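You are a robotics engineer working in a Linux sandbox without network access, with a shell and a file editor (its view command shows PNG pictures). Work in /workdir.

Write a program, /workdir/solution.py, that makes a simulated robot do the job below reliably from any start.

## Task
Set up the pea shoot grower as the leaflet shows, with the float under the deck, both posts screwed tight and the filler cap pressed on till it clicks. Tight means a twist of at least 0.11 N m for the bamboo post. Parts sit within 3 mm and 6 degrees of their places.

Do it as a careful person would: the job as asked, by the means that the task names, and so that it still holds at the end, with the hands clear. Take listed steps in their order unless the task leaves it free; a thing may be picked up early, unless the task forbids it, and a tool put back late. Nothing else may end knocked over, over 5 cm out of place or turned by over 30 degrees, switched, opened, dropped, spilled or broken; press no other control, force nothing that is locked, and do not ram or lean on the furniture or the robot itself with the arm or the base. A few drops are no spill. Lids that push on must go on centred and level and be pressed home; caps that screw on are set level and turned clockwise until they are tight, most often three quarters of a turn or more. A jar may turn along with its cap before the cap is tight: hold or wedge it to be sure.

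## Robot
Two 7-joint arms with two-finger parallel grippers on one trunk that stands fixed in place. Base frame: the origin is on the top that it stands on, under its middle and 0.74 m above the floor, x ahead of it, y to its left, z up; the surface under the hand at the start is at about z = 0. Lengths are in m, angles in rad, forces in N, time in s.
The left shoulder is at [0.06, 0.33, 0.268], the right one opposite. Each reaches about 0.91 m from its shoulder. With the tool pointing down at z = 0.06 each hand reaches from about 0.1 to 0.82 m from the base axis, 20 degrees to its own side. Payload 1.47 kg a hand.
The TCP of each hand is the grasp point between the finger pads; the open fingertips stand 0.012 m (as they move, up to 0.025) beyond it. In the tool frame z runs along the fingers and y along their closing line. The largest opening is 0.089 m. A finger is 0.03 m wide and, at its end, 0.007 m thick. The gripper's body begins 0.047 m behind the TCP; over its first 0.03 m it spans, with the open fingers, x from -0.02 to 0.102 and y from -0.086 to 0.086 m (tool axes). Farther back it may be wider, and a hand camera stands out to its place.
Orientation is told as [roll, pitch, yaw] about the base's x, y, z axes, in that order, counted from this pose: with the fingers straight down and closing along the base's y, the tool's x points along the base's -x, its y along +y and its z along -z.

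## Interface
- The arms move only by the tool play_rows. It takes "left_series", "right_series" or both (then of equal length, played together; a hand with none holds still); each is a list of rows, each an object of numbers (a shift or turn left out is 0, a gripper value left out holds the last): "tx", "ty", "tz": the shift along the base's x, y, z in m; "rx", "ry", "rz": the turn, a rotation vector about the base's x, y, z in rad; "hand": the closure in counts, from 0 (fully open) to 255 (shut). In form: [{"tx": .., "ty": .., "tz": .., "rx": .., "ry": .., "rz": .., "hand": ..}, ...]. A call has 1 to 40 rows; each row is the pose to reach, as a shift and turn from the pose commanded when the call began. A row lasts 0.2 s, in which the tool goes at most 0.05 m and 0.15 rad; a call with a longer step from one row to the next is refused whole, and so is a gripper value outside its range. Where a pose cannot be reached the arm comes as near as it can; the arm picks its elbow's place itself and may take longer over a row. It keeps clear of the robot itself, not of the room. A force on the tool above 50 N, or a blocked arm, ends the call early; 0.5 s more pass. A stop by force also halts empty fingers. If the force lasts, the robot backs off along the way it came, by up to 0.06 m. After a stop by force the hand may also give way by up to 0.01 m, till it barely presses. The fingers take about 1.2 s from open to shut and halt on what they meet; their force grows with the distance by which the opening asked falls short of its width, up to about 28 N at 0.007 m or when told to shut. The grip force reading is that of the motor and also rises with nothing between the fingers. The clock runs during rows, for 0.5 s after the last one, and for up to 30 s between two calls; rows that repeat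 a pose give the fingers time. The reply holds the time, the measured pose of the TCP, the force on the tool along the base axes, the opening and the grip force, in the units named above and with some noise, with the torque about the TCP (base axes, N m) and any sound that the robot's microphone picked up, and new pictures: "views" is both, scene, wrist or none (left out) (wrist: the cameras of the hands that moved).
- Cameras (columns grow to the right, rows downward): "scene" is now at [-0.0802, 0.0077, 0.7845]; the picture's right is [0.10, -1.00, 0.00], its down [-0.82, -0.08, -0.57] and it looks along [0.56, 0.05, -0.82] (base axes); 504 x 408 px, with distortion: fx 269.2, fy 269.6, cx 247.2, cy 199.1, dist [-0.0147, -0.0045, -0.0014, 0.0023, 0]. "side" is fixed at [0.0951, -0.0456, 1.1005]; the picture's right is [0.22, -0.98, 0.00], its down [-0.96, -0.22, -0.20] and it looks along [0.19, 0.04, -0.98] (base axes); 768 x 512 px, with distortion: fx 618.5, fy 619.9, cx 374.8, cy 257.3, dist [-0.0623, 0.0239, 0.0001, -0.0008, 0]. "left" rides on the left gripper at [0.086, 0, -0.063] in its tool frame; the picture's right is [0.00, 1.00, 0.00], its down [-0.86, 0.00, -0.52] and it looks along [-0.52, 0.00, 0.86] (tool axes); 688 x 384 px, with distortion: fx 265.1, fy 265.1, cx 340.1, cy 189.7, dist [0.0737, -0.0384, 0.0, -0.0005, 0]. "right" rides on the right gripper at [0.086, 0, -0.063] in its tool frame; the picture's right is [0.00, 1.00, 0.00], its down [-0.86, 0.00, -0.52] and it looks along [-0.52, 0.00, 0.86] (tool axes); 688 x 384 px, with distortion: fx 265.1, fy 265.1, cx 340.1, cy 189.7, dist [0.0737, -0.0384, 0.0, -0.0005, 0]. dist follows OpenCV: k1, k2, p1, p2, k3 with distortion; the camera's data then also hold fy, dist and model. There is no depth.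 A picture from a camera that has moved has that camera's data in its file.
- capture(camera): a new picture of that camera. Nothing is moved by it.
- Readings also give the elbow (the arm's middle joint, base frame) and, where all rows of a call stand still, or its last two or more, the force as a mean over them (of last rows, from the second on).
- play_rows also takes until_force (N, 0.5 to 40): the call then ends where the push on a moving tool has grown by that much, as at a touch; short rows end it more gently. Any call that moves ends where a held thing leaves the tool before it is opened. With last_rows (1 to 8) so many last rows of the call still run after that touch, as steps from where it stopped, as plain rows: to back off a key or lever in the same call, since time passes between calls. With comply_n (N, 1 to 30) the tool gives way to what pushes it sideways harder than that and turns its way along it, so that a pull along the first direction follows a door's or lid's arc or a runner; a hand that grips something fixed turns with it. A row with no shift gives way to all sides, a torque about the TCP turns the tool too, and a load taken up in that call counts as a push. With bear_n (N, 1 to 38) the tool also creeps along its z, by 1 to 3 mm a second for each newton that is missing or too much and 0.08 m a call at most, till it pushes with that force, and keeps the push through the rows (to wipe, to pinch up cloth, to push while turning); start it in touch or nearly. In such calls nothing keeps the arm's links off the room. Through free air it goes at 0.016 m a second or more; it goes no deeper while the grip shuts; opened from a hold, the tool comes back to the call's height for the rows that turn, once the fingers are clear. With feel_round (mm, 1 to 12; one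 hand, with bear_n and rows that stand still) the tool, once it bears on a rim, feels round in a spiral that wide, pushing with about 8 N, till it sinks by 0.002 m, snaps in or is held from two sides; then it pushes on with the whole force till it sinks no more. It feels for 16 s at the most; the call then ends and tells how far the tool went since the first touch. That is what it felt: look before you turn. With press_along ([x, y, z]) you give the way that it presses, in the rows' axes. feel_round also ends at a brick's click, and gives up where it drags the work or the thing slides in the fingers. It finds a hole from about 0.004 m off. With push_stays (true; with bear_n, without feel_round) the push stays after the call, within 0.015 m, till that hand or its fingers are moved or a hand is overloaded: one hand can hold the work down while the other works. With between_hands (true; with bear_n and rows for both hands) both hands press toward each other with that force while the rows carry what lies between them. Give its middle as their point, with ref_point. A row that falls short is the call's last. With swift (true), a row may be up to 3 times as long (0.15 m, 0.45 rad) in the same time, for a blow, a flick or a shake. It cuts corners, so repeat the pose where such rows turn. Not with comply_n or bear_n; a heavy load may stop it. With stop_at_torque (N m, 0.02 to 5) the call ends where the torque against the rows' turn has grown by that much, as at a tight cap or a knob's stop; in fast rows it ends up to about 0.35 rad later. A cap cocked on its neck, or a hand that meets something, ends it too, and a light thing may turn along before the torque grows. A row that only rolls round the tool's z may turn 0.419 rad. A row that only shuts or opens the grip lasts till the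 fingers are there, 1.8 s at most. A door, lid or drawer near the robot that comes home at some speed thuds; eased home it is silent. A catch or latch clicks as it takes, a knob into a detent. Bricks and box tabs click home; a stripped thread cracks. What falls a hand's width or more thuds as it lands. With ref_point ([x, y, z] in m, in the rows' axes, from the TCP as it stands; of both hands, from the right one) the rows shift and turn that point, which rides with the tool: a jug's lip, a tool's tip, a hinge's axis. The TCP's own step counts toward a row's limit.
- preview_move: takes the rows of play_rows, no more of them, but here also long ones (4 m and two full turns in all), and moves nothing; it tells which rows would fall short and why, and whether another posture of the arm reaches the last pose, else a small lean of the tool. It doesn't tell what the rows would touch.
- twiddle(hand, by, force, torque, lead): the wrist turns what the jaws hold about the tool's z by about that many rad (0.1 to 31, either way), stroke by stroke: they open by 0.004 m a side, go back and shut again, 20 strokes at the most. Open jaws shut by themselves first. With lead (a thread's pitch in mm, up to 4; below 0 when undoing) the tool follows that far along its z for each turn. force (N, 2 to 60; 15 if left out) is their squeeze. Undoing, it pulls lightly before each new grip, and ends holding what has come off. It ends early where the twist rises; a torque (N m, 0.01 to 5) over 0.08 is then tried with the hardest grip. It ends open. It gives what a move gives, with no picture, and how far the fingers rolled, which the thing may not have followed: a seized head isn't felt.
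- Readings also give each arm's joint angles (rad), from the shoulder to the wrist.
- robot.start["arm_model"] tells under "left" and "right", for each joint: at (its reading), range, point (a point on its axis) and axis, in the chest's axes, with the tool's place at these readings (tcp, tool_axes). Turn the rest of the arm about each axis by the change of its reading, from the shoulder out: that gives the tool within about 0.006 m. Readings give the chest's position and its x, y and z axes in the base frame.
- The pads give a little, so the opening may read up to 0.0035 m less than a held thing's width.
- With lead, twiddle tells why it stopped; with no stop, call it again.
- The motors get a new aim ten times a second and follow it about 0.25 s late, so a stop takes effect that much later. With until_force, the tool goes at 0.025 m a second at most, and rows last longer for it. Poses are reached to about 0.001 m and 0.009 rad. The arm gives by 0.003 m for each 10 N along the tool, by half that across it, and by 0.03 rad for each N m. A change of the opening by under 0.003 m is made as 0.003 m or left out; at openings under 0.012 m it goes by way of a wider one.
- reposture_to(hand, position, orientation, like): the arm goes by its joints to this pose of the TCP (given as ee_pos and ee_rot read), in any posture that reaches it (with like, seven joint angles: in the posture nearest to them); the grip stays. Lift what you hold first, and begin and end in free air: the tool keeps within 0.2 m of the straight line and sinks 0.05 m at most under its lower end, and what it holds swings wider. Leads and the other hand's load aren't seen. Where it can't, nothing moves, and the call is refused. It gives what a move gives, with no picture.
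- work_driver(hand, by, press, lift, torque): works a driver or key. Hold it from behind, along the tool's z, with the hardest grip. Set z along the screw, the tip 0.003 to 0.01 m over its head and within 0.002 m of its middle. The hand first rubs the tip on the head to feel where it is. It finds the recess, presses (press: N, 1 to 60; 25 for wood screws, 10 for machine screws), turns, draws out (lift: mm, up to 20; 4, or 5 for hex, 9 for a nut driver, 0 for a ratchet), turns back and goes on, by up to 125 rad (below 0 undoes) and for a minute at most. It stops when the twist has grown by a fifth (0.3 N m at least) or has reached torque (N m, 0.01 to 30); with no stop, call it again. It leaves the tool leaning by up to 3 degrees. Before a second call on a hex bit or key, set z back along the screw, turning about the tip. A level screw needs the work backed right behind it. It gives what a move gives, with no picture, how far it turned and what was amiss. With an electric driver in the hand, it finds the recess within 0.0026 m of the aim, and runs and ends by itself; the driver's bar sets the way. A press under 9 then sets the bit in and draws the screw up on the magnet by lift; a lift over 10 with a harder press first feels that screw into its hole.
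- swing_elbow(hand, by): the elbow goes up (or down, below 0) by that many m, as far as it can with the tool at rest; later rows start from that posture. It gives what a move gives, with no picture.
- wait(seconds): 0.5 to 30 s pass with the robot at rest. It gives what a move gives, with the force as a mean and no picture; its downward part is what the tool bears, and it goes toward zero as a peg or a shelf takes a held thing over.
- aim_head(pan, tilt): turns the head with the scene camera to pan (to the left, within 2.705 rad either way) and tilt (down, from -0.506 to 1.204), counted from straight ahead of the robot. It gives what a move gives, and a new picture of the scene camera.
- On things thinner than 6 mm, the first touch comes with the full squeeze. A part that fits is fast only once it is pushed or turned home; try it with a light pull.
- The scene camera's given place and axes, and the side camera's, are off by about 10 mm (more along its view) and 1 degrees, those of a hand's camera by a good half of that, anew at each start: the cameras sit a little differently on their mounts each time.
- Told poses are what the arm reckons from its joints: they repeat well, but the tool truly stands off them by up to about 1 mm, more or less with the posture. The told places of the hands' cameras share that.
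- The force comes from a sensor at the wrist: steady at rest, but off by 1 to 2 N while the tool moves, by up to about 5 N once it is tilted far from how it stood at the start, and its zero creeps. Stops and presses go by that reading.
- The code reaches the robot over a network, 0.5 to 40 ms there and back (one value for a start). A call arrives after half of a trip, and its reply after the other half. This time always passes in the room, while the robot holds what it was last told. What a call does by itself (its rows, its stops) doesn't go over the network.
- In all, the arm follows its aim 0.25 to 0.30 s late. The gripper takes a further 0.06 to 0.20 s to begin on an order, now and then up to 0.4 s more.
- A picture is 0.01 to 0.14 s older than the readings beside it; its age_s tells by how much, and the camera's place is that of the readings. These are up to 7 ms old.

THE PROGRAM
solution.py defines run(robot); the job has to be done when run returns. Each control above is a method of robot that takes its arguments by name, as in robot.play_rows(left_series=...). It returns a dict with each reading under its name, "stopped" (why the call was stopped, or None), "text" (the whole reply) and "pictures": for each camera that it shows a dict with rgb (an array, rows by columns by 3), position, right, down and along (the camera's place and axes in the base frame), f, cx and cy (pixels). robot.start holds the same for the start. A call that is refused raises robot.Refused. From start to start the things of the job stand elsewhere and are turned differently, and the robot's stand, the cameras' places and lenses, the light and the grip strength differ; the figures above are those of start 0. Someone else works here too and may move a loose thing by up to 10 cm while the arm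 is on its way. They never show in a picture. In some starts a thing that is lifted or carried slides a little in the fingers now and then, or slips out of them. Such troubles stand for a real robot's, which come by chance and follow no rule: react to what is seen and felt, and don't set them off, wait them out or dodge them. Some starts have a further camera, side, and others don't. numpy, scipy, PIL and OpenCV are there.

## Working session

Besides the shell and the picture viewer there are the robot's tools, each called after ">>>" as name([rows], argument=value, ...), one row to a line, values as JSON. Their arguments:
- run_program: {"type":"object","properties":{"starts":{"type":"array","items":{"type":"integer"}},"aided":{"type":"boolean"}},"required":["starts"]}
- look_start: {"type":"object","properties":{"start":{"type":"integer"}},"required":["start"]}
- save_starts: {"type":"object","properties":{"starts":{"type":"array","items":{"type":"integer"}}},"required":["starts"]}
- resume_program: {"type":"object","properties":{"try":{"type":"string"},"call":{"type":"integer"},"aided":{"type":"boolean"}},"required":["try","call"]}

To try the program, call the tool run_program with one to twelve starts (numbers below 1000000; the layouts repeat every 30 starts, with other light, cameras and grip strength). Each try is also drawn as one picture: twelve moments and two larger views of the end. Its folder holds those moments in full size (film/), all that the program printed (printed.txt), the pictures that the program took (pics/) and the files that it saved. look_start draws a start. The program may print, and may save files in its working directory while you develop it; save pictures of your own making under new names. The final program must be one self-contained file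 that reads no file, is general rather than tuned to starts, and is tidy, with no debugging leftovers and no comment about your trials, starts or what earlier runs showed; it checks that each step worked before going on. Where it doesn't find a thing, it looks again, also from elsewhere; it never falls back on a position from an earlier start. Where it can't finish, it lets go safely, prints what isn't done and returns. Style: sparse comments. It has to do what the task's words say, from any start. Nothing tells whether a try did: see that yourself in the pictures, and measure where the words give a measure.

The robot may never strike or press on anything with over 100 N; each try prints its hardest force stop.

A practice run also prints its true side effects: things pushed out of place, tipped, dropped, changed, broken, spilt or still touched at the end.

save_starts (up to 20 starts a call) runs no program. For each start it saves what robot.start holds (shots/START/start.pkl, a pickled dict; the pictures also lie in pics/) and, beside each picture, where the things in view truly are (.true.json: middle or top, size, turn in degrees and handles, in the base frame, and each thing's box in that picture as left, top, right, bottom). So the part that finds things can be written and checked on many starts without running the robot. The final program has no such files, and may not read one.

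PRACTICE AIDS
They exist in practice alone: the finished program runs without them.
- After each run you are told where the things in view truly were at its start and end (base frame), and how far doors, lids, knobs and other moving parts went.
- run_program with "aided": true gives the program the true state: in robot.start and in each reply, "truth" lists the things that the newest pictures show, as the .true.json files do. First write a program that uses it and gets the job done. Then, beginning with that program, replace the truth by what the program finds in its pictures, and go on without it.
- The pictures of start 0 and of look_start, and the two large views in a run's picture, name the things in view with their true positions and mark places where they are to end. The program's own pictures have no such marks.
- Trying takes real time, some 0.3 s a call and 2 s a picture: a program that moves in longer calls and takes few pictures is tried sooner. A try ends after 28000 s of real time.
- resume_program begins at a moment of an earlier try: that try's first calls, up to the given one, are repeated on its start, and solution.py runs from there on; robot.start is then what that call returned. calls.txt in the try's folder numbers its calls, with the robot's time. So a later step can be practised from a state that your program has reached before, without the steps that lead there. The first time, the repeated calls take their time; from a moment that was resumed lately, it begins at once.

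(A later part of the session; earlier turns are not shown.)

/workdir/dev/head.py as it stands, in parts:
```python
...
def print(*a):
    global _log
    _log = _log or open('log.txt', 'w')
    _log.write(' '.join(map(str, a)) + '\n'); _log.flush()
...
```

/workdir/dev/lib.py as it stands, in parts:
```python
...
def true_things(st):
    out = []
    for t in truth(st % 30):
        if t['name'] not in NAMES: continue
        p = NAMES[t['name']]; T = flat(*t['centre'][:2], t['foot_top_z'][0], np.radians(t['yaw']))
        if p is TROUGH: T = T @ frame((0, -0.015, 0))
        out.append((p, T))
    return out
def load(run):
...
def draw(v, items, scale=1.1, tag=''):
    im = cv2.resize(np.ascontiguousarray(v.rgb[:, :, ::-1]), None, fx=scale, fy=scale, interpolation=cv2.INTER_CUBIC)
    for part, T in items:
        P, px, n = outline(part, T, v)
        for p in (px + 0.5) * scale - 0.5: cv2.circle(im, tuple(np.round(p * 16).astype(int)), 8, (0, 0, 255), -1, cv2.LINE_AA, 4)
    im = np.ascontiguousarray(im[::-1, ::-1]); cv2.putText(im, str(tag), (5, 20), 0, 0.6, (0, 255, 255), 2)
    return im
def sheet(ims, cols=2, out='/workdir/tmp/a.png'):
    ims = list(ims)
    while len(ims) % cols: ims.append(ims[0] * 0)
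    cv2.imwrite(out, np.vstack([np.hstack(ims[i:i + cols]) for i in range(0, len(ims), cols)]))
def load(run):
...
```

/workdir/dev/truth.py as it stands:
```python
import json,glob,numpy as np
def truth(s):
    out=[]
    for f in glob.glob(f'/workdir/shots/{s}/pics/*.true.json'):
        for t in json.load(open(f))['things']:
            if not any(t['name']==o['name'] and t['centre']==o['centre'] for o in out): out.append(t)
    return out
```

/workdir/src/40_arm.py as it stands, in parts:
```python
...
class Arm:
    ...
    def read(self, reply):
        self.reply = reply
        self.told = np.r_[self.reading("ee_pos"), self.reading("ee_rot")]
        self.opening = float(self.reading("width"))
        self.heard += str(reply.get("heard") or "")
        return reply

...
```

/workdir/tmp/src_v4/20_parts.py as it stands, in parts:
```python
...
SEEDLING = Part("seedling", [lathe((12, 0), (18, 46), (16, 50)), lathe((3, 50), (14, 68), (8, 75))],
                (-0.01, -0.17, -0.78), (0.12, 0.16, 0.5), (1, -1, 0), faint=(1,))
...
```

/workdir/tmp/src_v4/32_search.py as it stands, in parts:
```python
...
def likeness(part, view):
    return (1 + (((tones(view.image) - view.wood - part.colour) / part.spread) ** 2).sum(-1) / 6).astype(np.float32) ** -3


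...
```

```bash
cd /workdir; cat src/30_vision.py src/35_mount.py; cat dev/lib.py dev/head.py dev/part.sh; cat tmp/sv3.py
```

```text
CAMERA = frame((0.086, 0, -0.063), [[0, -0.8557, -0.5175], [1, 0, 0], [0, -0.5175, 0.8557]])
WIDE = (8, 5, 3, 2, 2)


class View:
    """A picture with its camera. mount corrects the told place (shift and turn, camera axes)."""

    def __init__(self, picture, mount=np.zeros(6), opening=None):
        self.rgb = np.asarray(picture["rgb"])
        self.image = cv2.GaussianBlur(self.rgb.astype(np.float32), (0, 0), 0.6)
        u, _, vt = np.linalg.svd(np.array([picture[k] for k in ("right", "down", "along")], float).T)
        self.told = frame(picture["position"], u @ vt)
        self.tool = self.told @ inverse(CAMERA)
        self.f = np.array([picture["f"], picture.get("fy", picture["f"])], float)
        self.c = np.array([picture["cx"], picture["cy"]], float)
        self.dist = np.array(picture.get("dist", np.zeros(5)), float)
        self.remount(mount)
        self.clear = np.zeros(self.rgb.shape[:2], np.uint8)
        self.clear[2:-2, 2:-2] = 1
        if opening is not None:
            self.hide(finger_solids(opening), self.tool, 3)

    def remount(self, mount):
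        self.pose = self.told @ frame(mount[:3], spin(mount[3:]))
        self.eye = self.pose[:3, 3]

    def normalised(self, points):
        q = (points - self.eye) @ self.pose[:3, :3]
        return q[..., :2] / np.maximum(q[..., 2:], 0.005)

    def project(self, points):
        q = self.normalised(np.asarray(points, float))
        x, y = q[..., 0], q[..., 1]
        k1, k2, p1, p2, k3 = self.dist
        r = np.minimum(x * x + y * y, 2.4)
        g = 1 + r * (k1 + r * (k2 + r * k3))
        bent = np.stack([x * g + 2 * p1 * x * y + p2 * (r + 2 * x * x), y * g + p1 * (r + 2 * y * y) + 2 * p2 * x * y], -1)
        return np.clip(bent * self.f + self.c, -1e4, 1e4)

    def bearings(self, pixels):
        K = np.array([[self.f[0], 0, self.c[0]], [0, self.f[1], self.c[1]], [0, 0, 1]])
        q = cv2.undistortPointsIter(np.asarray(pixels, float).reshape(-1, 1, 2), K, self.dist, None, None, (3, 30, 1e-9))
        return unit(np.c_[q.reshape(-1, 2), np.ones(len(q))])

    def hide(self, solids, T, margin=3):
        for solid in solids:
            hull = cv2.convexHull(np.round(self.project(apply(T, solid))).astype(np.int32))
            cv2.fillConvexPoly(self.clear, hull, 0)
            cv2.polylines(self.clear, [hull], True, 0, 2 * margin)
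        return self

    def without(self, things):
        view = copy(self)
        view.clear = self.clear.copy()
        for thing in things:
            view.hide(thing.look.solids, thing.pose)
        return view

    def sees(self, pixels):
        h, w = self.clear.shape
        u, v = np.round(pixels[..., 0]).astype(int), np.round(pixels[..., 1]).astype(int)
        return self.clear[np.clip(v, 0, h - 1), np.clip(u, 0, w - 1)] > 0

    def sample(self, pixels, image=None):
        image = self.image if image is None else image
        q = pixels.reshape(-1, 2).astype(np.float32)
        q = np.r_[q, np.zeros((-len(q) % 1024, 2), np.float32)].reshape(-1, 1024, 2)
        values = cv2.remap(image, q, None, cv2.INTER_LINEAR, borderMode=cv2.BORDER_REPLICATE)
        return values.reshape((-1,) + image.shape[2:])[:pixels.size // 2].reshape(pixels.shape[:-1] + image.shape[2:])


def finger_solids(opening):
    w, tip = opening / MM / 2, fingertip(opening) / MM
    one = [box(-16, 16, w, w + 7, tip - 18, tip - 1), box(-16, 16, w, w + 12, tip - 42, tip - 17),
           np.r_[box(-16, 16, w, w + 17, tip - 42, tip - 40), box(-16, 16, w - 4, w + 40, -44, -42)]]
    return one + [s * [1, -1, 1] for s in one]


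def outline(part, T, view, spacing=3.0):
    """Points of the part's visible outline (its own frame), their pixels and outward picture normals."""
    plane = [view.normalised(apply(T, s)) * view.f for s in part.solids]
    corners = [cv2.convexHull(p.astype(np.float32), returnPoints=False)[:, 0] for p in plane]
    points, tangents = [], []
    for i, (solid, p, k) in enumerate(zip(part.solids, plane, corners)):
        k = np.r_[k, k[0]]
        run = np.r_[0, np.cumsum(np.linalg.norm(np.diff(p[k], axis=0), axis=1))]
        s = np.linspace(0, run[-1], int(np.clip(run[-1] / spacing, 12, 400)), endpoint=False)
        j = np.searchsorted(run, s, "right") - 1
        a, b = solid[k[j]], solid[k[j + 1]]
        P = a + (b - a) * ((s - run[j]) / (run[j + 1] - run[j]))[:, None]
        q = view.normalised(apply(T, P)) * view.f
        keep = np.full(len(P), i not in part.faint)
        for other, (po, ko) in enumerate(zip(plane, corners)):
            if other != i:
                sides = unit(np.roll(po[ko], -1, 0) - po[ko]) @ [[0, -1], [1, 0]]
                keep &= (q @ sides.T - (sides * po[ko]).sum(1)).max(1) > 1.0
        points.append(P[keep])
        tangents.append(unit(b - a)[keep])
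    eye = apply(inverse(T), view.eye)
    for i, (x, y, r, bottom, top) in enumerate(part.holes + part.mouths):
        P = ring(r, top, x, y, int(np.clip(3 * r, 20, 60)))
        inward = unit(np.c_[[x * MM, y * MM] - P[:, :2], np.zeros(len(P))])
        P[((eye - P) * inward).sum(1) > 0, 2] = bottom * MM
        points.append(P)
        tangents.append(np.cross(inward, UP) * np.sign(eye[2] - top * MM) * (1 if i < len(part.holes) else -1))
    P, tangents = np.vstack(points), np.vstack(tangents)
    pixels = view.project(apply(T, P))
    along = unit(view.project(apply(T, P + 1e-4 * tangents)) - pixels)
    keep = view.sees(pixels) & (P[:, 2] >= part.lowest * MM)
    return P[keep], pixels[keep], along[keep] @ [[0, -1], [1, 0]]


def edge_matches(part, T, view, reach):
    """For each outline point, the nearby edge whose inner side has more of the part's hue, and its weight."""
    P, pixels, normals = outline(part, T, view)
    if not len(P):
        return P, pixels, normals, np.zeros(0)
    steps = np.arange(-reach - 1.5, reach + 1.6, 0.5)
    line = pixels[:, None] + steps[None, :, None] * normals[:, None]
    across = (normals @ [[0, 1], [-1, 0]])[:, None]
    colour = sum(view.sample(line + k * across) for k in (-1, 0, 1)) / 3
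    slope = np.linalg.norm(colour[:, 3:-1] - colour[:, 1:-3], axis=2)
    before, here, after = slope[:, :-2], slope[:, 1:-1], slope[:, 2:]
    tint = np.log((colour[:, :-6] + 6) / (colour[:, 6:] + 6)) @ part.hue
    strength = here * (here >= before) * (here > after) * np.clip(tint / 0.3, 0, 1)
    best = np.arange(len(P)), np.argmax(strength * np.exp(-0.7 * (steps[3:-3] / reach) ** 2), 1)
    between = (before - after)[best] / np.minimum((before - 2 * here + after)[best], -1e-6)
    offset = steps[3 + best[1]] + 0.25 * np.clip(between, -1, 1)
    return P, pixels + offset[:, None] * normals, normals, np.clip((strength[best] - 1) / 5, 0, 1)


def nudged(T, step, pivot):
    R = spin(step[3:])
    return frame(pivot - R @ pivot + step[:3], R) @ T


def fit(part, T, views, slack, reaches=(6, 4, 2.5, 2, 2), pivot=None, axes=np.eye(3)):
    """Moves the part onto the pictures' edges. slack: likely shift (m) and turn (rad) along axes.

    Returns the pose and the share of the outline that then lies on an edge."""
    slack = np.array(slack, float)
    basis = np.kron(np.eye(2), axes)[:, slack > 0] * slack[slack > 0]
    pivot = T[:3, 3] if pivot is None else pivot
    x = np.zeros(basis.shape[1])
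    for reach in reaches:
        found = [(v,) + edge_matches(part, nudged(T, basis @ x, pivot), v, reach) for v in views]
        weight = np.concatenate([m[4] for m in found])
        if weight.sum() < 6:
            return T, 0.0

        def misfit(x):
            pose = nudged(T, basis @ x, pivot)
            return np.concatenate([((v.project(apply(pose, P)) - at) * n).sum(1) for v, P, at, n, _ in found])

        for _ in range(4):
            e = misfit(x)
            J = np.array([(misfit(x + 1e-3 * d) - e) / 1e-3 for d in np.eye(len(x))]).T
            w = weight / (1 + (e / (0.3 * reach)) ** 2) ** 2
            x -= np.linalg.solve(J.T * w @ J + 3 * np.eye(len(x)), J.T * w @ e + 3 * x)
    return nudged(T, basis @ x, pivot), float(np.mean(np.minimum(2 * weight, 1) * (np.abs(misfit(x)) < 1.2)))


def best_fit(part, starts, views, slack, *options, enough=0.88):
    """The best of the fits from several starts; a later one has to be clearly better."""
    pose, best = starts[0], 0.0
    for T in starts:
        guess, share = fit(part, T, views, slack, *options)
        if share > best + 0.05:
            pose, best = guess, share
        if best > enough:
            break
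    return pose, best


def around(T, step):
    along, across = spin(UP * heading(T)).T[:2] * step
    return [T] + [moved(T, *shift) for shift in (along, -along, across, -across)]


def shared_features(views):
    """For each pair of views, the bearings of the marks that both show."""
    sift = cv2.SIFT_create(contrastThreshold=0.012, enable_precise_upscale=True)
    marks = [sift.detectAndCompute(cv2.cvtColor(v.rgb, cv2.COLOR_RGB2GRAY), None) for v in views]
    pairs = []
    for (u, (ku, du)), (v, (kv, dv)) in combinations(zip(views, marks), 2):
        if min(len(ku), len(kv)) < 2:
            continue
        alike = [a for a, b in cv2.BFMatcher().knnMatch(du, dv, k=2) if a.distance < 0.72 * b.distance]
        pixels = np.array([ku[m.queryIdx].pt + kv[m.trainIdx].pt for m in alike]).reshape(-1, 4)
        pixels = pixels[np.linalg.norm(pixels[:, :2] - pixels[:, 2:], axis=1) > 6]
        if len(pixels) > 3:
            pairs.append((u, v, u.bearings(pixels[:, :2]), v.bearings(pixels[:, 2:])))
    return pairs


def solve_mount(views):
    """The camera's mount at which rays to the same marks meet, its doubt (m), and the marks."""
    pairs = shared_features(views)
    if not pairs:
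        return np.zeros(6), np.inf, np.zeros((0, 3))

    def rays(mount):
        for view in views:
            view.remount(mount)
        return [np.vstack(c) for c in zip(*[(a @ u.pose[:3, :3].T, b @ v.pose[:3, :3].T, 0 * a + u.eye, 0 * a + v.eye)
                                            for u, v, a, b in pairs])]

    def misses(mount):
        a, b, p, q = rays(mount)
        na, nb = np.cross(q - p, a), np.cross(q - p, b)
        return views[0].f[0] * (na * b).sum(1) / np.sqrt((na ** 2 + nb ** 2).sum(1) + 1e-12)

    mount = np.zeros(6)
    for scale in (3, 1, 0.4):
        result = least_squares(lambda m: np.r_[misses(m), 40 * m], mount, loss="cauchy", f_scale=scale, x_scale=0.01)
        mount = result.x
    doubt = 0.4 * np.sqrt(np.trace(np.linalg.pinv(result.jac.T @ result.jac)[:3, :3]))
    a, b, p, q = rays(mount)
    normal = np.cross(a, b)
    depth = (np.cross(q - p, b) * normal).sum(1) / ((normal ** 2).sum(1) + 1e-12)
    good = (np.abs(misses(mount)) < 0.7) & (np.linalg.norm(normal, axis=1) > 0.15) & (depth > 0.05)
    return mount, doubt, (p + a * depth[:, None])[good]


def leaning_board(marks):
    """Points that fill the sloping plane on which most marks lie: the leaflet."""
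    marks = marks[(marks[:, 0] > 0.45) & (marks[:, 2] > 0.02)]
    if len(marks) < 20:
        return np.zeros((0, 3))
    trios = marks[np.random.default_rng(0).integers(len(marks), size=(300, 3))]
    normals = unit(np.cross(trios[:, 1] - trios[:, 0], trios[:, 2] - trios[:, 0]))
    on = np.abs(marks @ normals.T - (normals * trios[:, 0]).sum(1)) < 0.004
    marks = marks[on[:, np.argmax(on.sum(0) * (np.abs(normals[:, 0]) > 0.5))]]
    slope = np.linalg.lstsq(np.c_[marks[:, 1:], np.ones(len(marks))], marks[:, 0], rcond=None)[0]
    low, high = np.percentile(marks[:, 1], [0.5, 99.5])
    y, z = np.mgrid[low - 0.05:high + 0.05:0.008, 0:0.32:0.008].reshape(2, -1)
    return np.c_[slope[0] * y + slope[1] * z + slope[2], y, z]
import sys, glob, pickle, json, time
sys.path.insert(0, '/workdir/dev')
for f in sorted(glob.glob('/workdir/src/*.py')):
    exec(compile(''.join(l if not l.rstrip().endswith('#D') else '\n' for l in open(f)), f, 'exec'))
np.set_printoptions(linewidth=220, suppress=True, precision=2)
from truth import truth
def show(T): return '[%.1f %.1f %.1f | yaw %.1f tilt %.2f,%.2f]' % (*(T[:3, 3] * 1000), np.degrees(heading(T)), *np.degrees(T[:2, 2]))
NAMES = {'grower trough': TROUGH, 'water float': FLOAT, 'pot deck': DECK, 'plant pot': POT, 'seedling': SEEDLING, 'seedling dome': DOME, 'bamboo rail': RAIL, 'filler cap': CAP, 'bamboo post': POST}
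def true_things(st):
    out = []
    for t in truth(st % 30):
        if t['name'] not in NAMES: continue
        p = NAMES[t['name']]; T = flat(*t['centre'][:2], t['foot_top_z'][0], np.radians(t['yaw']))
        if p is TROUGH: T = T @ frame((0, -0.015, 0))
        out.append((p, T))
    return out
def load(run):
    S = pickle.load(open(f'/workdir/runs/{run}/shots.pkl', 'rb'))
    M = {}
    for l in open(f'/workdir/runs/{run}/log.txt'):
        if l.startswith('MOUNT'): M[l.split()[1]] = np.array(l[l.index('[') + 1:l.index(']')].split(), float) / 1000
    V = []
    for s in S:
        v = View(s[2], M.get(s[1], s[4]), s[3][s[1] + '_width']); v.side = s[1]; v.reply = s[3]; V.append(v)
    return V
def draw(v, items, scale=1.1, tag=''):
    im = cv2.resize(np.ascontiguousarray(v.rgb[:, :, ::-1]), None, fx=scale, fy=scale, interpolation=cv2.INTER_CUBIC)
    for part, T in items:
        P, px, n = outline(part, T, v)
        for p in (px + 0.5) * scale - 0.5: cv2.circle(im, tuple(np.round(p * 16).astype(int)), 8, (0, 0, 255), -1, cv2.LINE_AA, 4)
    im = np.ascontiguousarray(im[::-1, ::-1]); cv2.putText(im, str(tag), (5, 20), 0, 0.6, (0, 255, 255), 2)
    return im
def sheet(ims, cols=2, out='/workdir/tmp/a.png'):
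    ims = list(ims)
    while len(ims) % cols: ims.append(ims[0] * 0)
    cv2.imwrite(out, np.vstack([np.hstack(ims[i:i + cols]) for i in range(0, len(ims), cols)]))
def load(run):
    S = pickle.load(open(f'/workdir/runs/{run}/shots.pkl', 'rb')); V = []
    try: st = pickle.load(open(f'/workdir/runs/{run}/states.pkl', 'rb')); st = st[min(st)]['arms']
    except OSError: st = None
    M = {l.split()[1]: np.array(l[l.index('[') + 1:l.index(']')].split(), float) / 1000 for l in open(f'/workdir/runs/{run}/log.txt') if l.startswith('MOUNT')}
    for s in S:
        k = int(s[1] == 'right')
        v = View(s[2], st[k][0] if st else M.get(s[1], s[4]), s[3][s[1] + '_width']); v.side = s[1]; v.reply = s[3]; v.wood = st[k][1] if st else None; V.append(v)
    return V
def states(run): return list(pickle.load(open(f'/workdir/runs/{run}/states.pkl', 'rb')).values())
def crop(v, p, items=(), half=(66, 66), s=3, tag='', gain=1.0):
    c = v.project(np.array(p)); x0, y0 = np.round(c - half)
    Mx = np.array([[s, 0, -x0 * s + (s - 1) / 2], [0, s, -y0 * s + (s - 1) / 2]], float)
    im = cv2.warpAffine(np.ascontiguousarray(v.rgb[:, :, ::-1]), Mx, (int(2 * half[0] * s), int(2 * half[1] * s)), flags=cv2.INTER_CUBIC)
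    im = (255 * (im / 255.) ** (1 / gain)).astype(np.uint8)
    for part, T in items:
        P, px, n = outline(part, T, v, 5)
        for q in px @ Mx[:, :2].T + Mx[:, 2]: cv2.circle(im, tuple(np.round(q * 16).astype(int)), 20, (0, 0, 255), -1, cv2.LINE_AA, 4)
    im = np.ascontiguousarray(im[::-1, ::-1]); cv2.putText(im, str(tag), (3, 15), 0, 0.5, (0, 255, 255), 1)
    return im
def truth_of(v, part=None, near=None):
    out = []
    for t in v.reply.get('truth') or []:
        if t['name'] in NAMES and (part is None or NAMES[t['name']] is part): out.append(t)
    if near is not None: out = sorted(out, key=lambda t: np.linalg.norm(np.array(t['centre']) - near))[:1]
    return out

import pickle, time, builtins, traceback
np.set_printoptions(linewidth=220, suppress=True, precision=4)
_log = None
_shots = []
def print(*a):
    global _log
    _log = _log or open('log.txt', 'w')
    _log.write(' '.join(map(str, a)) + '\n'); _log.flush()
def say(*a):
    print(*a); builtins.print(*a)
def show(T):
    return '[%.1f %.1f %.1f | yaw %.1f tilt %.2f,%.2f]' % (*(T[:3, 3] * 1000), np.degrees(heading(T)), *np.degrees(T[:2, 2]))
def keep_view(arm, picture):
    print('  view', len(_shots), arm.side, 'bias', np.round(arm.bias * 1000, 1))
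    _shots.append((str(len(_shots)), arm.side, picture, {k: v for k, v in arm.reply.items() if k != 'pictures'}, arm.mount))
class Spy:
    def __init__(s, robot): s._r = robot; s.start = robot.start; s.Refused = robot.Refused; s.n = 0
    def __getattr__(s, name):
        f = getattr(s._r, name)
        def call(**k):
            s.n += 1
            r = f(**k)
            if name in ('preview_move', 'capture'): return r
            h = k.get('hand') or ('left' if 'left_series' in k else 'right')
            o = {a: (len(b) if a.endswith('series') else b) for a, b in k.items()}
            plain = ('ee_pos', 'ee_rot', 'contact_force', 'torque', 'width', 'gripper_force', 'joint angles', 'elbow', 'mean force', "tool's z of")
            extra = {a: b for a, b in r.items() if a not in ('t', 'text', 'pictures', 'truth', 'chest position', 'chest axes', 'head pan, tilt') and not a.endswith(plain) and b is not None}
            print('#%d t%.0f' % (s.n, r['t']), name, o, '->', r[h + '_ee_pos'], r[h + '_ee_rot'], 'F', r.get(h + '_mean force', r[h + '_contact_force']), 'M', r[h + '_torque'], 'w', r[h + '_width'], r[h + '_gripper_force'], 'j', np.round(r[h + '_joint angles'], 1), extra or '')
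            return r
        return call
_states = {}
def dump(job):
    ix = lambda s: -1 if s is BASE else STEPS.index(s)
    _states[job.robot.n] = dict(fitted=[(ix(s), t.pose) for s, t in job.fitted.items()], loose=[(t.part.name, t.pose) for t in job.loose], board=job.board[::3].astype('f4'),
                                arms=[(a.mount.copy(), a.wood, a.bias.copy()) for a in job.arms], arm=job.arms.index(job.arm), views=len(_shots))
    print('STATE', job.robot.n); pickle.dump(_states, open('states.pkl', 'wb'))
def restore(robot, n, st):
    job = Job(robot); robot.n = n; P = {p.name: p for p in HOLDS}
    for i, T in st['fitted']:
        s = BASE if i < 0 else STEPS[i]; job.fitted[s] = Thing(s.part, T); job.fitted[s].look = SEATED.get(s.part, s.part)
    job.loose = [Thing(P[k], T) for k, T in st['loose']]; job.board = st['board'].astype(float); job.arm = job.arms[st['arm']]
    for a, (m, w, b) in zip(job.arms, st['arms']): a.mount, a.wood, a.bias = m, w, b
    return job
#!/bin/bash
# part.sh RUN 'step name' [lines]
awk -v k="== $2" '/^== /{f=($0==k)} f' runs/$1/log.txt | grep -v -E "^  view|cand|STATE|^    |loose" | sed -E "s/ j \[[^]]*\]//; s/M \[[^]]*\]//; s/play_rows //; s/_series': / /; s/\{'stopped': .stopped in row ([0-9]+) \([a-z ]*\): (.{22}).*/STOP \1 \2/; s/, 'views': 'wrist'//; s/ \| yaw/ y/; s/'until_force': /uf/; s/[{}']//g" | cut -c1-150 | head -${3:-60}
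exec(open('/workdir/dev/lib.py').read())
import os, collections
from multiprocessing import Pool
RUNS=[r for r in sorted(os.listdir('/workdir/runs')) if r[:3] in sys.argv[1:]]
src=open('/workdir/src/32_search.py').read()
src=re.sub(r"print\('    cand'.*", "CANDS.append((part,T,share,colour))", src) if (re:=__import__('re')) else 0
CANDS=[]; exec(src)
class R:
    start={f'{s}_{k}':v for s in('left','right') for k,v in dict(ee_pos=[0,0,0],ee_rot=[0,0,0],width=.08).items()}
def one(run):
    t0=time.process_time(); CANDS.clear()
    V=load(run); st=int(run.split('start')[1]); job=Job(R()); tt=true_things(st); out=run
    for arm in job.arms[::-1]:
        job.arm=arm
        vs=[v for v in V[:24] if v.side==arm.side]; T=[T for p,T in tt if p is TROUGH][0]
        try: job.find_trough(vs[:1]); out+=' tr %.1f'%(gap(T,job.fitted[BASE].pose)*1000)
        except AttributeError: out+=' tr NONE'; job.fitted[BASE]=Thing(TROUGH,T)
        job.survey([v for v in vs if abs(v.tool[1,3])>0.3][:2],KIT[arm.side])
    out+=' | '+' '.join('%s %.0f'%(p.name[:2],min([gap(T,t.pose)*1000 for t in job.loose if t.part is p],default=999)) for p,T in tt if p is not TROUGH)
    return out+' cpu %.0f'%(time.process_time()-t0), [(p.name,min(gap(T,U) for q,U in tt if q is p)<0.006 and (p.ways>1 or min(abs(wrap(heading(T)-heading(U))) for q,U in tt if q is p)<0.1),s,c,run) for p,T,s,c in CANDS]
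if __name__=='__main__':
  with Pool(2) as P: res=P.map(one,RUNS)
  print('\n'.join(r[0] for r in res)); C=sum((r[1] for r in res),[]); pickle.dump(C,open('tmp/cands.pkl','wb'))
  for n in sorted({c[0] for c in C}):
      t=np.array([c[2:4] for c in C if c[0]==n and c[1]]); f=np.array([c[2:4] for c in C if c[0]==n and not c[1]]+[(0,0)])
      print(n,'TRUE lowest',t[np.argsort(t.prod(1))[:4]].round(2).tolist(),'FALSE best',f[np.argsort(-f.prod(1))[:5]].round(2).tolist())
```

```bash
cd /workdir; ls runs | tr '\n' ' '; echo; grep -n -E "view|cand seedling|Stopped|seedling:" runs/030_start114/log.txt | head -60; cat > tmp/v114.py <<'E'
exec(open('/workdir/dev/lib.py').read())
V=load('030_start114')
tt=true_things(114)
ims=[draw(V[k],[(p,T) for p,T in tt if p is SEEDLING],1.1,k) for k in (8,9)]
for k in (8,9):
    L=likeness(SEEDLING,V[k]); im=cv2.resize(cv2.cvtColor((L*255).astype(np.uint8),cv2.COLOR_GRAY2BGR),None,fx=1.1,fy=1.1)[::-1,::-1]; ims.append(np.ascontiguousarray(im))
sheet(ims)
print(V[8].wood)
E
python3 tmp/v114.py
```

```text
003_start0 004_start0 005_start0 005_start19 005_start24 006_start0 006_start24 006_start7 007_start0 008_start0 009_start0 010_start1 010_start19 010_start27 011_start0 012_start0 013_start0 014_start0 015_start0 015_start31 015_start32 016_start33 016_start34 016_start35 016_start36 016_start37 016_start38 016_start49 016_start57 017_start38 018_start38 019_start38 020_start38 021_start38 022_start38 023_start33 024_start39 024_start40 024_start41 024_start42 024_start43 024_start44 024_start45 024_start46 024_start65 024_start66 024_start68 024_start87 025_start43 026_start32 026_start38 026_start39 026_start40 026_start41 026_start42 026_start44 026_start45 026_start46 026_start65 026_start66 026_start68 027_start47 027_start48 027_start50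 027_start51 027_start52 027_start53 027_start55 027_start56 027_start58 027_start59 027_start71 027_start74 028_start47 028_start48 028_start50 028_start53 028_start55 028_start58 029_start100 029_start101 029_start102 029_start103 029_start104 029_start105 029_start106 029_start107 029_start108 029_start109 029_start110 029_start111 030_start112 030_start113 030_start114 030_start115 030_start116 030_start117 030_start118 030_start119 030_start120 030_start127 030_start128 030_start139 
2:#2 t4 play_rows {'right_series': 7, 'views': 'wrist'} -> [0.3403, -0.0197, 0.2796] [0.004, 0.4, 0.002] F [-0.29, 0.57, 0.2] M [0.01, -0.03, -0.01] w 0.0888 0.0 j [ 1.6  0.1 -1.   1.8  0.3  1.6 -2.5] 
3:  view 0 right bias [ 0.3  0.6  0.5 -0.  -0.  -2.4]
4:#3 t6 play_rows {'right_series': 8, 'views': 'wrist'} -> [0.4393, -0.1209, 0.2803] [0.016, -0.201, -0.103] F [0.38, -0.21, 0.0] M [0.0, 0.01, -0.02] w 0.0888 0.0 j [ 1.5 -0.4 -0.8  2.2 -0.5  1.1 -2.2] 
5:  view 1 right bias [ 0.3  0.3  0.4 -0.4  0.7 -0.8]
6:#4 t8 play_rows {'right_series': 7, 'views': 'wrist'} -> [0.44, 0.0599, 0.209] [-0.002, 0.003, 0.199] F [0.08, 0.44, -0.13] M [0.01, -0.01, -0.01] w 0.0888 0.1 j [ 1.5  0.4 -0.9  1.8  0.3  1.2 -2.8] 
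7:  view 2 right bias [ 0.4  0.1  0.4 -0.7  0.3 -0.3]
8:#5 t10 play_rows {'right_series': 9, 'views': 'wrist'} -> [0.4399, 0.0296, 0.21] [0.188, -0.417, -0.435] F [0.15, -0.23, 0.13] M [0.03, 0.01, 0.0] w 0.0888 0.0 j [ 2.   0.  -1.2  2.2 -0.5  0.7 -1.6] 
9:  view 3 right bias [ 0.2  0.2  0.3 -0.5  0.3 -0.2]
10:#6 t13 play_rows {'right_series': 8, 'views': 'wrist'} -> [0.4588, 0.0397, 0.2599] [0.077, -0.061, -0.902] F [0.03, -0.01, 0.06] M [-0.02, -0.02, 0.0] w 0.0888 0.0 j [ 1.7  0.3 -1.1  1.7  0.2  1.2 -1.7] 
11:  view 4 right bias [ 0.1  0.7  0.4 -0.1 -0.1 -1.1]
12:#7 t15 play_rows {'right_series': 9, 'views': 'wrist'} -> [0.4699, -0.0011, 0.2194] [0.499, 0.002, -1.569] F [0.18, -0.02, 0.21] M [0.02, 0.04, -0.01] w 0.0888 0.1 j [ 2.4  0.3 -1.7  2.2 -0.1  0.6 -0.7] 
13:  view 5 right bias [ 0.7  0.6  0.4 -1.2  0.7 -1.5]
14:#8 t17 play_rows {'right_series': 8, 'views': 'wrist'} -> [0.4591, -0.1003, 0.2799] [0.508, 0.34, -2.107] F [-0.03, -0.38, 0.23] M [0.03, 0.01, 0.0] w 0.0888 0.1 j [ 2.8  0.6 -2.2  2.5  0.3  0.6 -0.6] 
15:  view 6 right bias [0.5 0.8 0.5 0.1 1.2 0.1]
16:#9 t19 play_rows {'right_series': 7, 'views': 'wrist'} -> [0.4603, -0.0307, 0.219] [0.413, 0.705, -2.55] F [0.13, 0.23, 0.09] M [0.02, 0.0, -0.02] w 0.0888 0.1 j [ 2.5  0.8 -1.7  2.5  0.5  0.2  0.1] 
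17:  view 7 right bias [ 0.6  0.7  0.4 -0.5  0.2 -2. ]
18:#10 t22 play_rows {'right_series': 10, 'views': 'wrist'} -> [0.3987, -0.3309, 0.2797] [0.0, 0.002, -2.897] F [-0.23, -0.41, 0.14] M [-0.02, 0.02, -0.01] w 0.0888 0.0 j [ 2.5  0.6 -2.6  2.3  0.3  1.3 -0.5] 
19:  view 8 right bias [ 0.9  0.8  0.5 -0.6 -0.  -0.9]
20:#11 t25 play_rows {'right_series': 14, 'views': 'wrist'} -> [0.3296, -0.3308, 0.2796] [0.0, 0.4, -1.569] F [0.0, -0.06, -0.01] M [0.04, -0.01, 0.0] w 0.0888 0.1 j [ 2.3  0.7 -2.8  2.5  0.6  1.6 -2.2] 
21:  view 9 right bias [ 0.5  0.7  0.6  0.1  0.7 -1.8]
48:    cand seedling [207.0 -209.8 4.0 | yaw 0.0 tilt 0.00,0.00] share 1.00 colour 0.24
49:    cand seedling [425.0 35.0 4.0 | yaw 0.0 tilt 0.00,0.00] share 0.00 colour 0.23
50:    cand seedling [532.5 -190.0 4.0 | yaw 0.0 tilt 0.00,0.00] share 0.00 colour 0.22
51:    cand seedling [432.5 -25.0 4.0 | yaw 0.0 tilt 0.00,0.00] share 0.00 colour 0.21
52:    cand seedling [327.5 -22.5 4.0 | yaw 0.0 tilt 0.00,0.00] share 0.00 colour 0.23
53:    cand seedling [435.0 -5.0 4.0 | yaw 0.0 tilt 0.00,0.00] share 0.00 colour 0.21
54:    cand seedling [555.0 -190.0 4.0 | yaw 0.0 tilt 0.00,0.00] share 0.00 colour 0.21
55:    cand seedling [585.0 -177.5 4.0 | yaw 0.0 tilt 0.00,0.00] share 0.00 colour 0.21
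56:    cand seedling [520.3 -135.8 4.1 | yaw 0.0 tilt 0.00,0.00] share 0.39 colour 0.17
57:    cand seedling [410.0 -25.0 4.0 | yaw 0.0 tilt 0.00,0.00] share 0.00 colour 0.21
58:    cand seedling [307.5 -17.5 4.0 | yaw 0.0 tilt 0.00,0.00] share 0.00 colour 0.20
59:    cand seedling [415.0 7.5 4.0 | yaw 0.0 tilt 0.00,0.00] share 0.00 colour 0.19
60:    cand seedling [493.2 -186.9 4.0 | yaw 0.0 tilt 0.00,0.00] share 0.17 colour 0.10
61:    cand seedling [492.9 -186.6 4.0 | yaw 0.0 tilt 0.00,0.00] share 0.20 colour 0.10
62:    cand seedling [575.0 -210.0 4.0 | yaw 0.0 tilt 0.00,0.00] share 0.00 colour 0.19
63:    cand seedling [595.0 -197.5 4.0 | yaw 0.0 tilt 0.00,0.00] share 0.00 colour 0.19
64:    cand seedling [491.7 -209.3 3.8 | yaw 0.0 tilt 0.00,0.00] share 0.26 colour 0.13
77:#13 t37 play_rows {'left_series': 12, 'views': 'wrist'} -> [0.3401, 0.0198, 0.2795] [0.002, 0.395, 0.0] F [-0.18, -0.47, -0.07] M [-0.02, 0.0, 0.05] w 0.0888 0.1 j [ 0.8  0.  -0.1  1.8  0.3  1.6 -2.5] 
78:  view 10 left bias [ 0.   0.8 -0.  -1.3  1.3 -1.4]
79:#14 t39 play_rows {'left_series': 8, 'views': 'wrist'} -> [0.4405, 0.1196, 0.2806] [-0.021, -0.199, 0.105] F [0.26, 0.68, -0.01] M [-0.07, 0.0, -0.03] w 0.0888 0.0 j [ 0.7 -0.3 -0.1  2.2 -0.2  1.  -2.4] 
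80:  view 11 left bias [ 0.1  0.8 -0.4 -0.1  0.6 -1.1]
81:#15 t41 play_rows {'left_series': 7, 'views': 'wrist'} -> [0.4398, -0.0612, 0.2104] [0.0, 0.002, -0.199] F [-0.03, -0.18, -0.3] M [-0.05, -0.03, 0.0] w 0.0888 0.0 j [ 0.8  0.3  0.   1.8  0.   1.1 -2.5] 
82:  view 12 left bias [ 0.1  0.9 -0.3 -0.7 -0.2 -1.9]
83:#16 t43 play_rows {'left_series': 9, 'views': 'wrist'} -> [0.4396, -0.0307, 0.2106] [-0.187, -0.41, 0.443] F [0.23, -0.03, 0.13] M [0.01, 0.01, -0.04] w 0.0888 0.0 j [ 0.9  0.  -0.   2.2 -0.5  0.7 -1.5] 
84:  view 13 left bias [ 0.1  0.7 -0.5  0.4  0.7 -0. ]
85:#17 t45 play_rows {'left_series': 8, 'views': 'wrist'} -> [0.4602, -0.0411, 0.2607] [-0.075, -0.066, 0.902] F [-0.01, 0.23, 0.13] M [-0.09, 0.04, -0.02] w 0.0888 0.2 j [ 0.8  0.2 -0.   1.7 -0.1  1.2 -1.4] 
86:  view 14 left bias [-0.1  1.  -0.4  0.3  0.9 -0.8]
87:#18 t48 play_rows {'left_series': 9, 'views': 'wrist'} -> [0.47, -0.0012, 0.2203] [-0.501, 0.004, 1.566] F [0.26, 0.37, 0.24] M [-0.06, 0.02, -0.08] w 0.0888 0.1 j [ 0.8 -0.  -0.1  2.2 -0.6  0.6 -0.4] 
88:  view 15 left bias [ 0.5  0.9 -0.7 -1.  -0.4 -1.4]
89:#19 t50 play_rows {'left_series': 8, 'views': 'wrist'} -> [0.4596, 0.0997, 0.2801] [-0.499, 0.331, 2.119] F [0.16, 0.74, 0.29] M [-0.07, 0.03, -0.1] w 0.0888 0.0 j [ 0.8 -0.4 -0.1  2.4 -0.7  0.7  0.1] 
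90:  view 16 left bias [ 0.6  1.  -0.4 -1.1 -1.4 -0.8]
91:#20 t52 play_rows {'left_series': 7, 'views': 'wrist'} -> [0.4592, 0.0291, 0.2207] [-0.417, 0.71, 2.541] F [0.38, 0.43, 0.1] M [-0.08, 0.01, -0.14] w 0.0888 0.0 j [ 0.6 -0.1  0.1  2.4 -1.2  0.6  1.3] 
92:  view 17 left bias [ 0.6  1.2 -0.1 -0.5 -0.6 -0.7]
93:#21 t54 play_rows {'left_series': 10, 'views': 'wrist'} -> [0.3992, 0.3285, 0.2804] [-0.002, -0.002, 2.9] F [-0.13, 0.79, 0.05] M [-0.08, 0.0, -0.01] w 0.0888 0.0 j [ 0.7 -0.6 -0.5  2.3 -0.3  1.3  0. ] 
94:  view 18 left bias [ 0.5  0.9 -0.4 -1.6  0.2  0.4]
95:#22 t58 play_rows {'left_series': 14, 'views': 'wrist'} -> [0.3301, 0.3287, 0.2806] [0.0, 0.398, 1.576] F [0.27, 0.27, 0.15] M [-0.05, 0.04, -0.02] w 0.0888 0.1 j [ 0.9 -1.2 -0.8  2.5 -0.4  1.5 -1.1] 
96:  view 19 left bias [ 0.4  0.8 -0.1 -1.6  0.4 -0.8]
132:#24 t70 play_rows {'left_series': 9, 'views': 'wrist'} -> [0.2854, 0.1096, 0.1732] [-0.002, 0.494, 1.422] F [0.08, -0.46, -0.3] M [-0.08, -0.02, 0.03] w 0.0888 0.1 j [ 1.3 -0.9 -0.9  2.9 -0.3  0.7 -0.9] 
133:  view 20 left bias [ 0.5  0.7 -0.1 -1.  -0.1 -1.3]
136:#26 t74 play_rows {'left_series': 13, 'views': 'wrist'} -> [0.1975, 0.2812, 0.1354] [0.002, -0.298, 2.353] F [-0.35, 0.26, -0.52] M [0.04, -0.04, 0.0] w 0.0195 0.0 j [ 0.8 -0.9 -0.3  3.  -0.3  1.4 -0.1] 
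[0.24 0.35 4.74]
```

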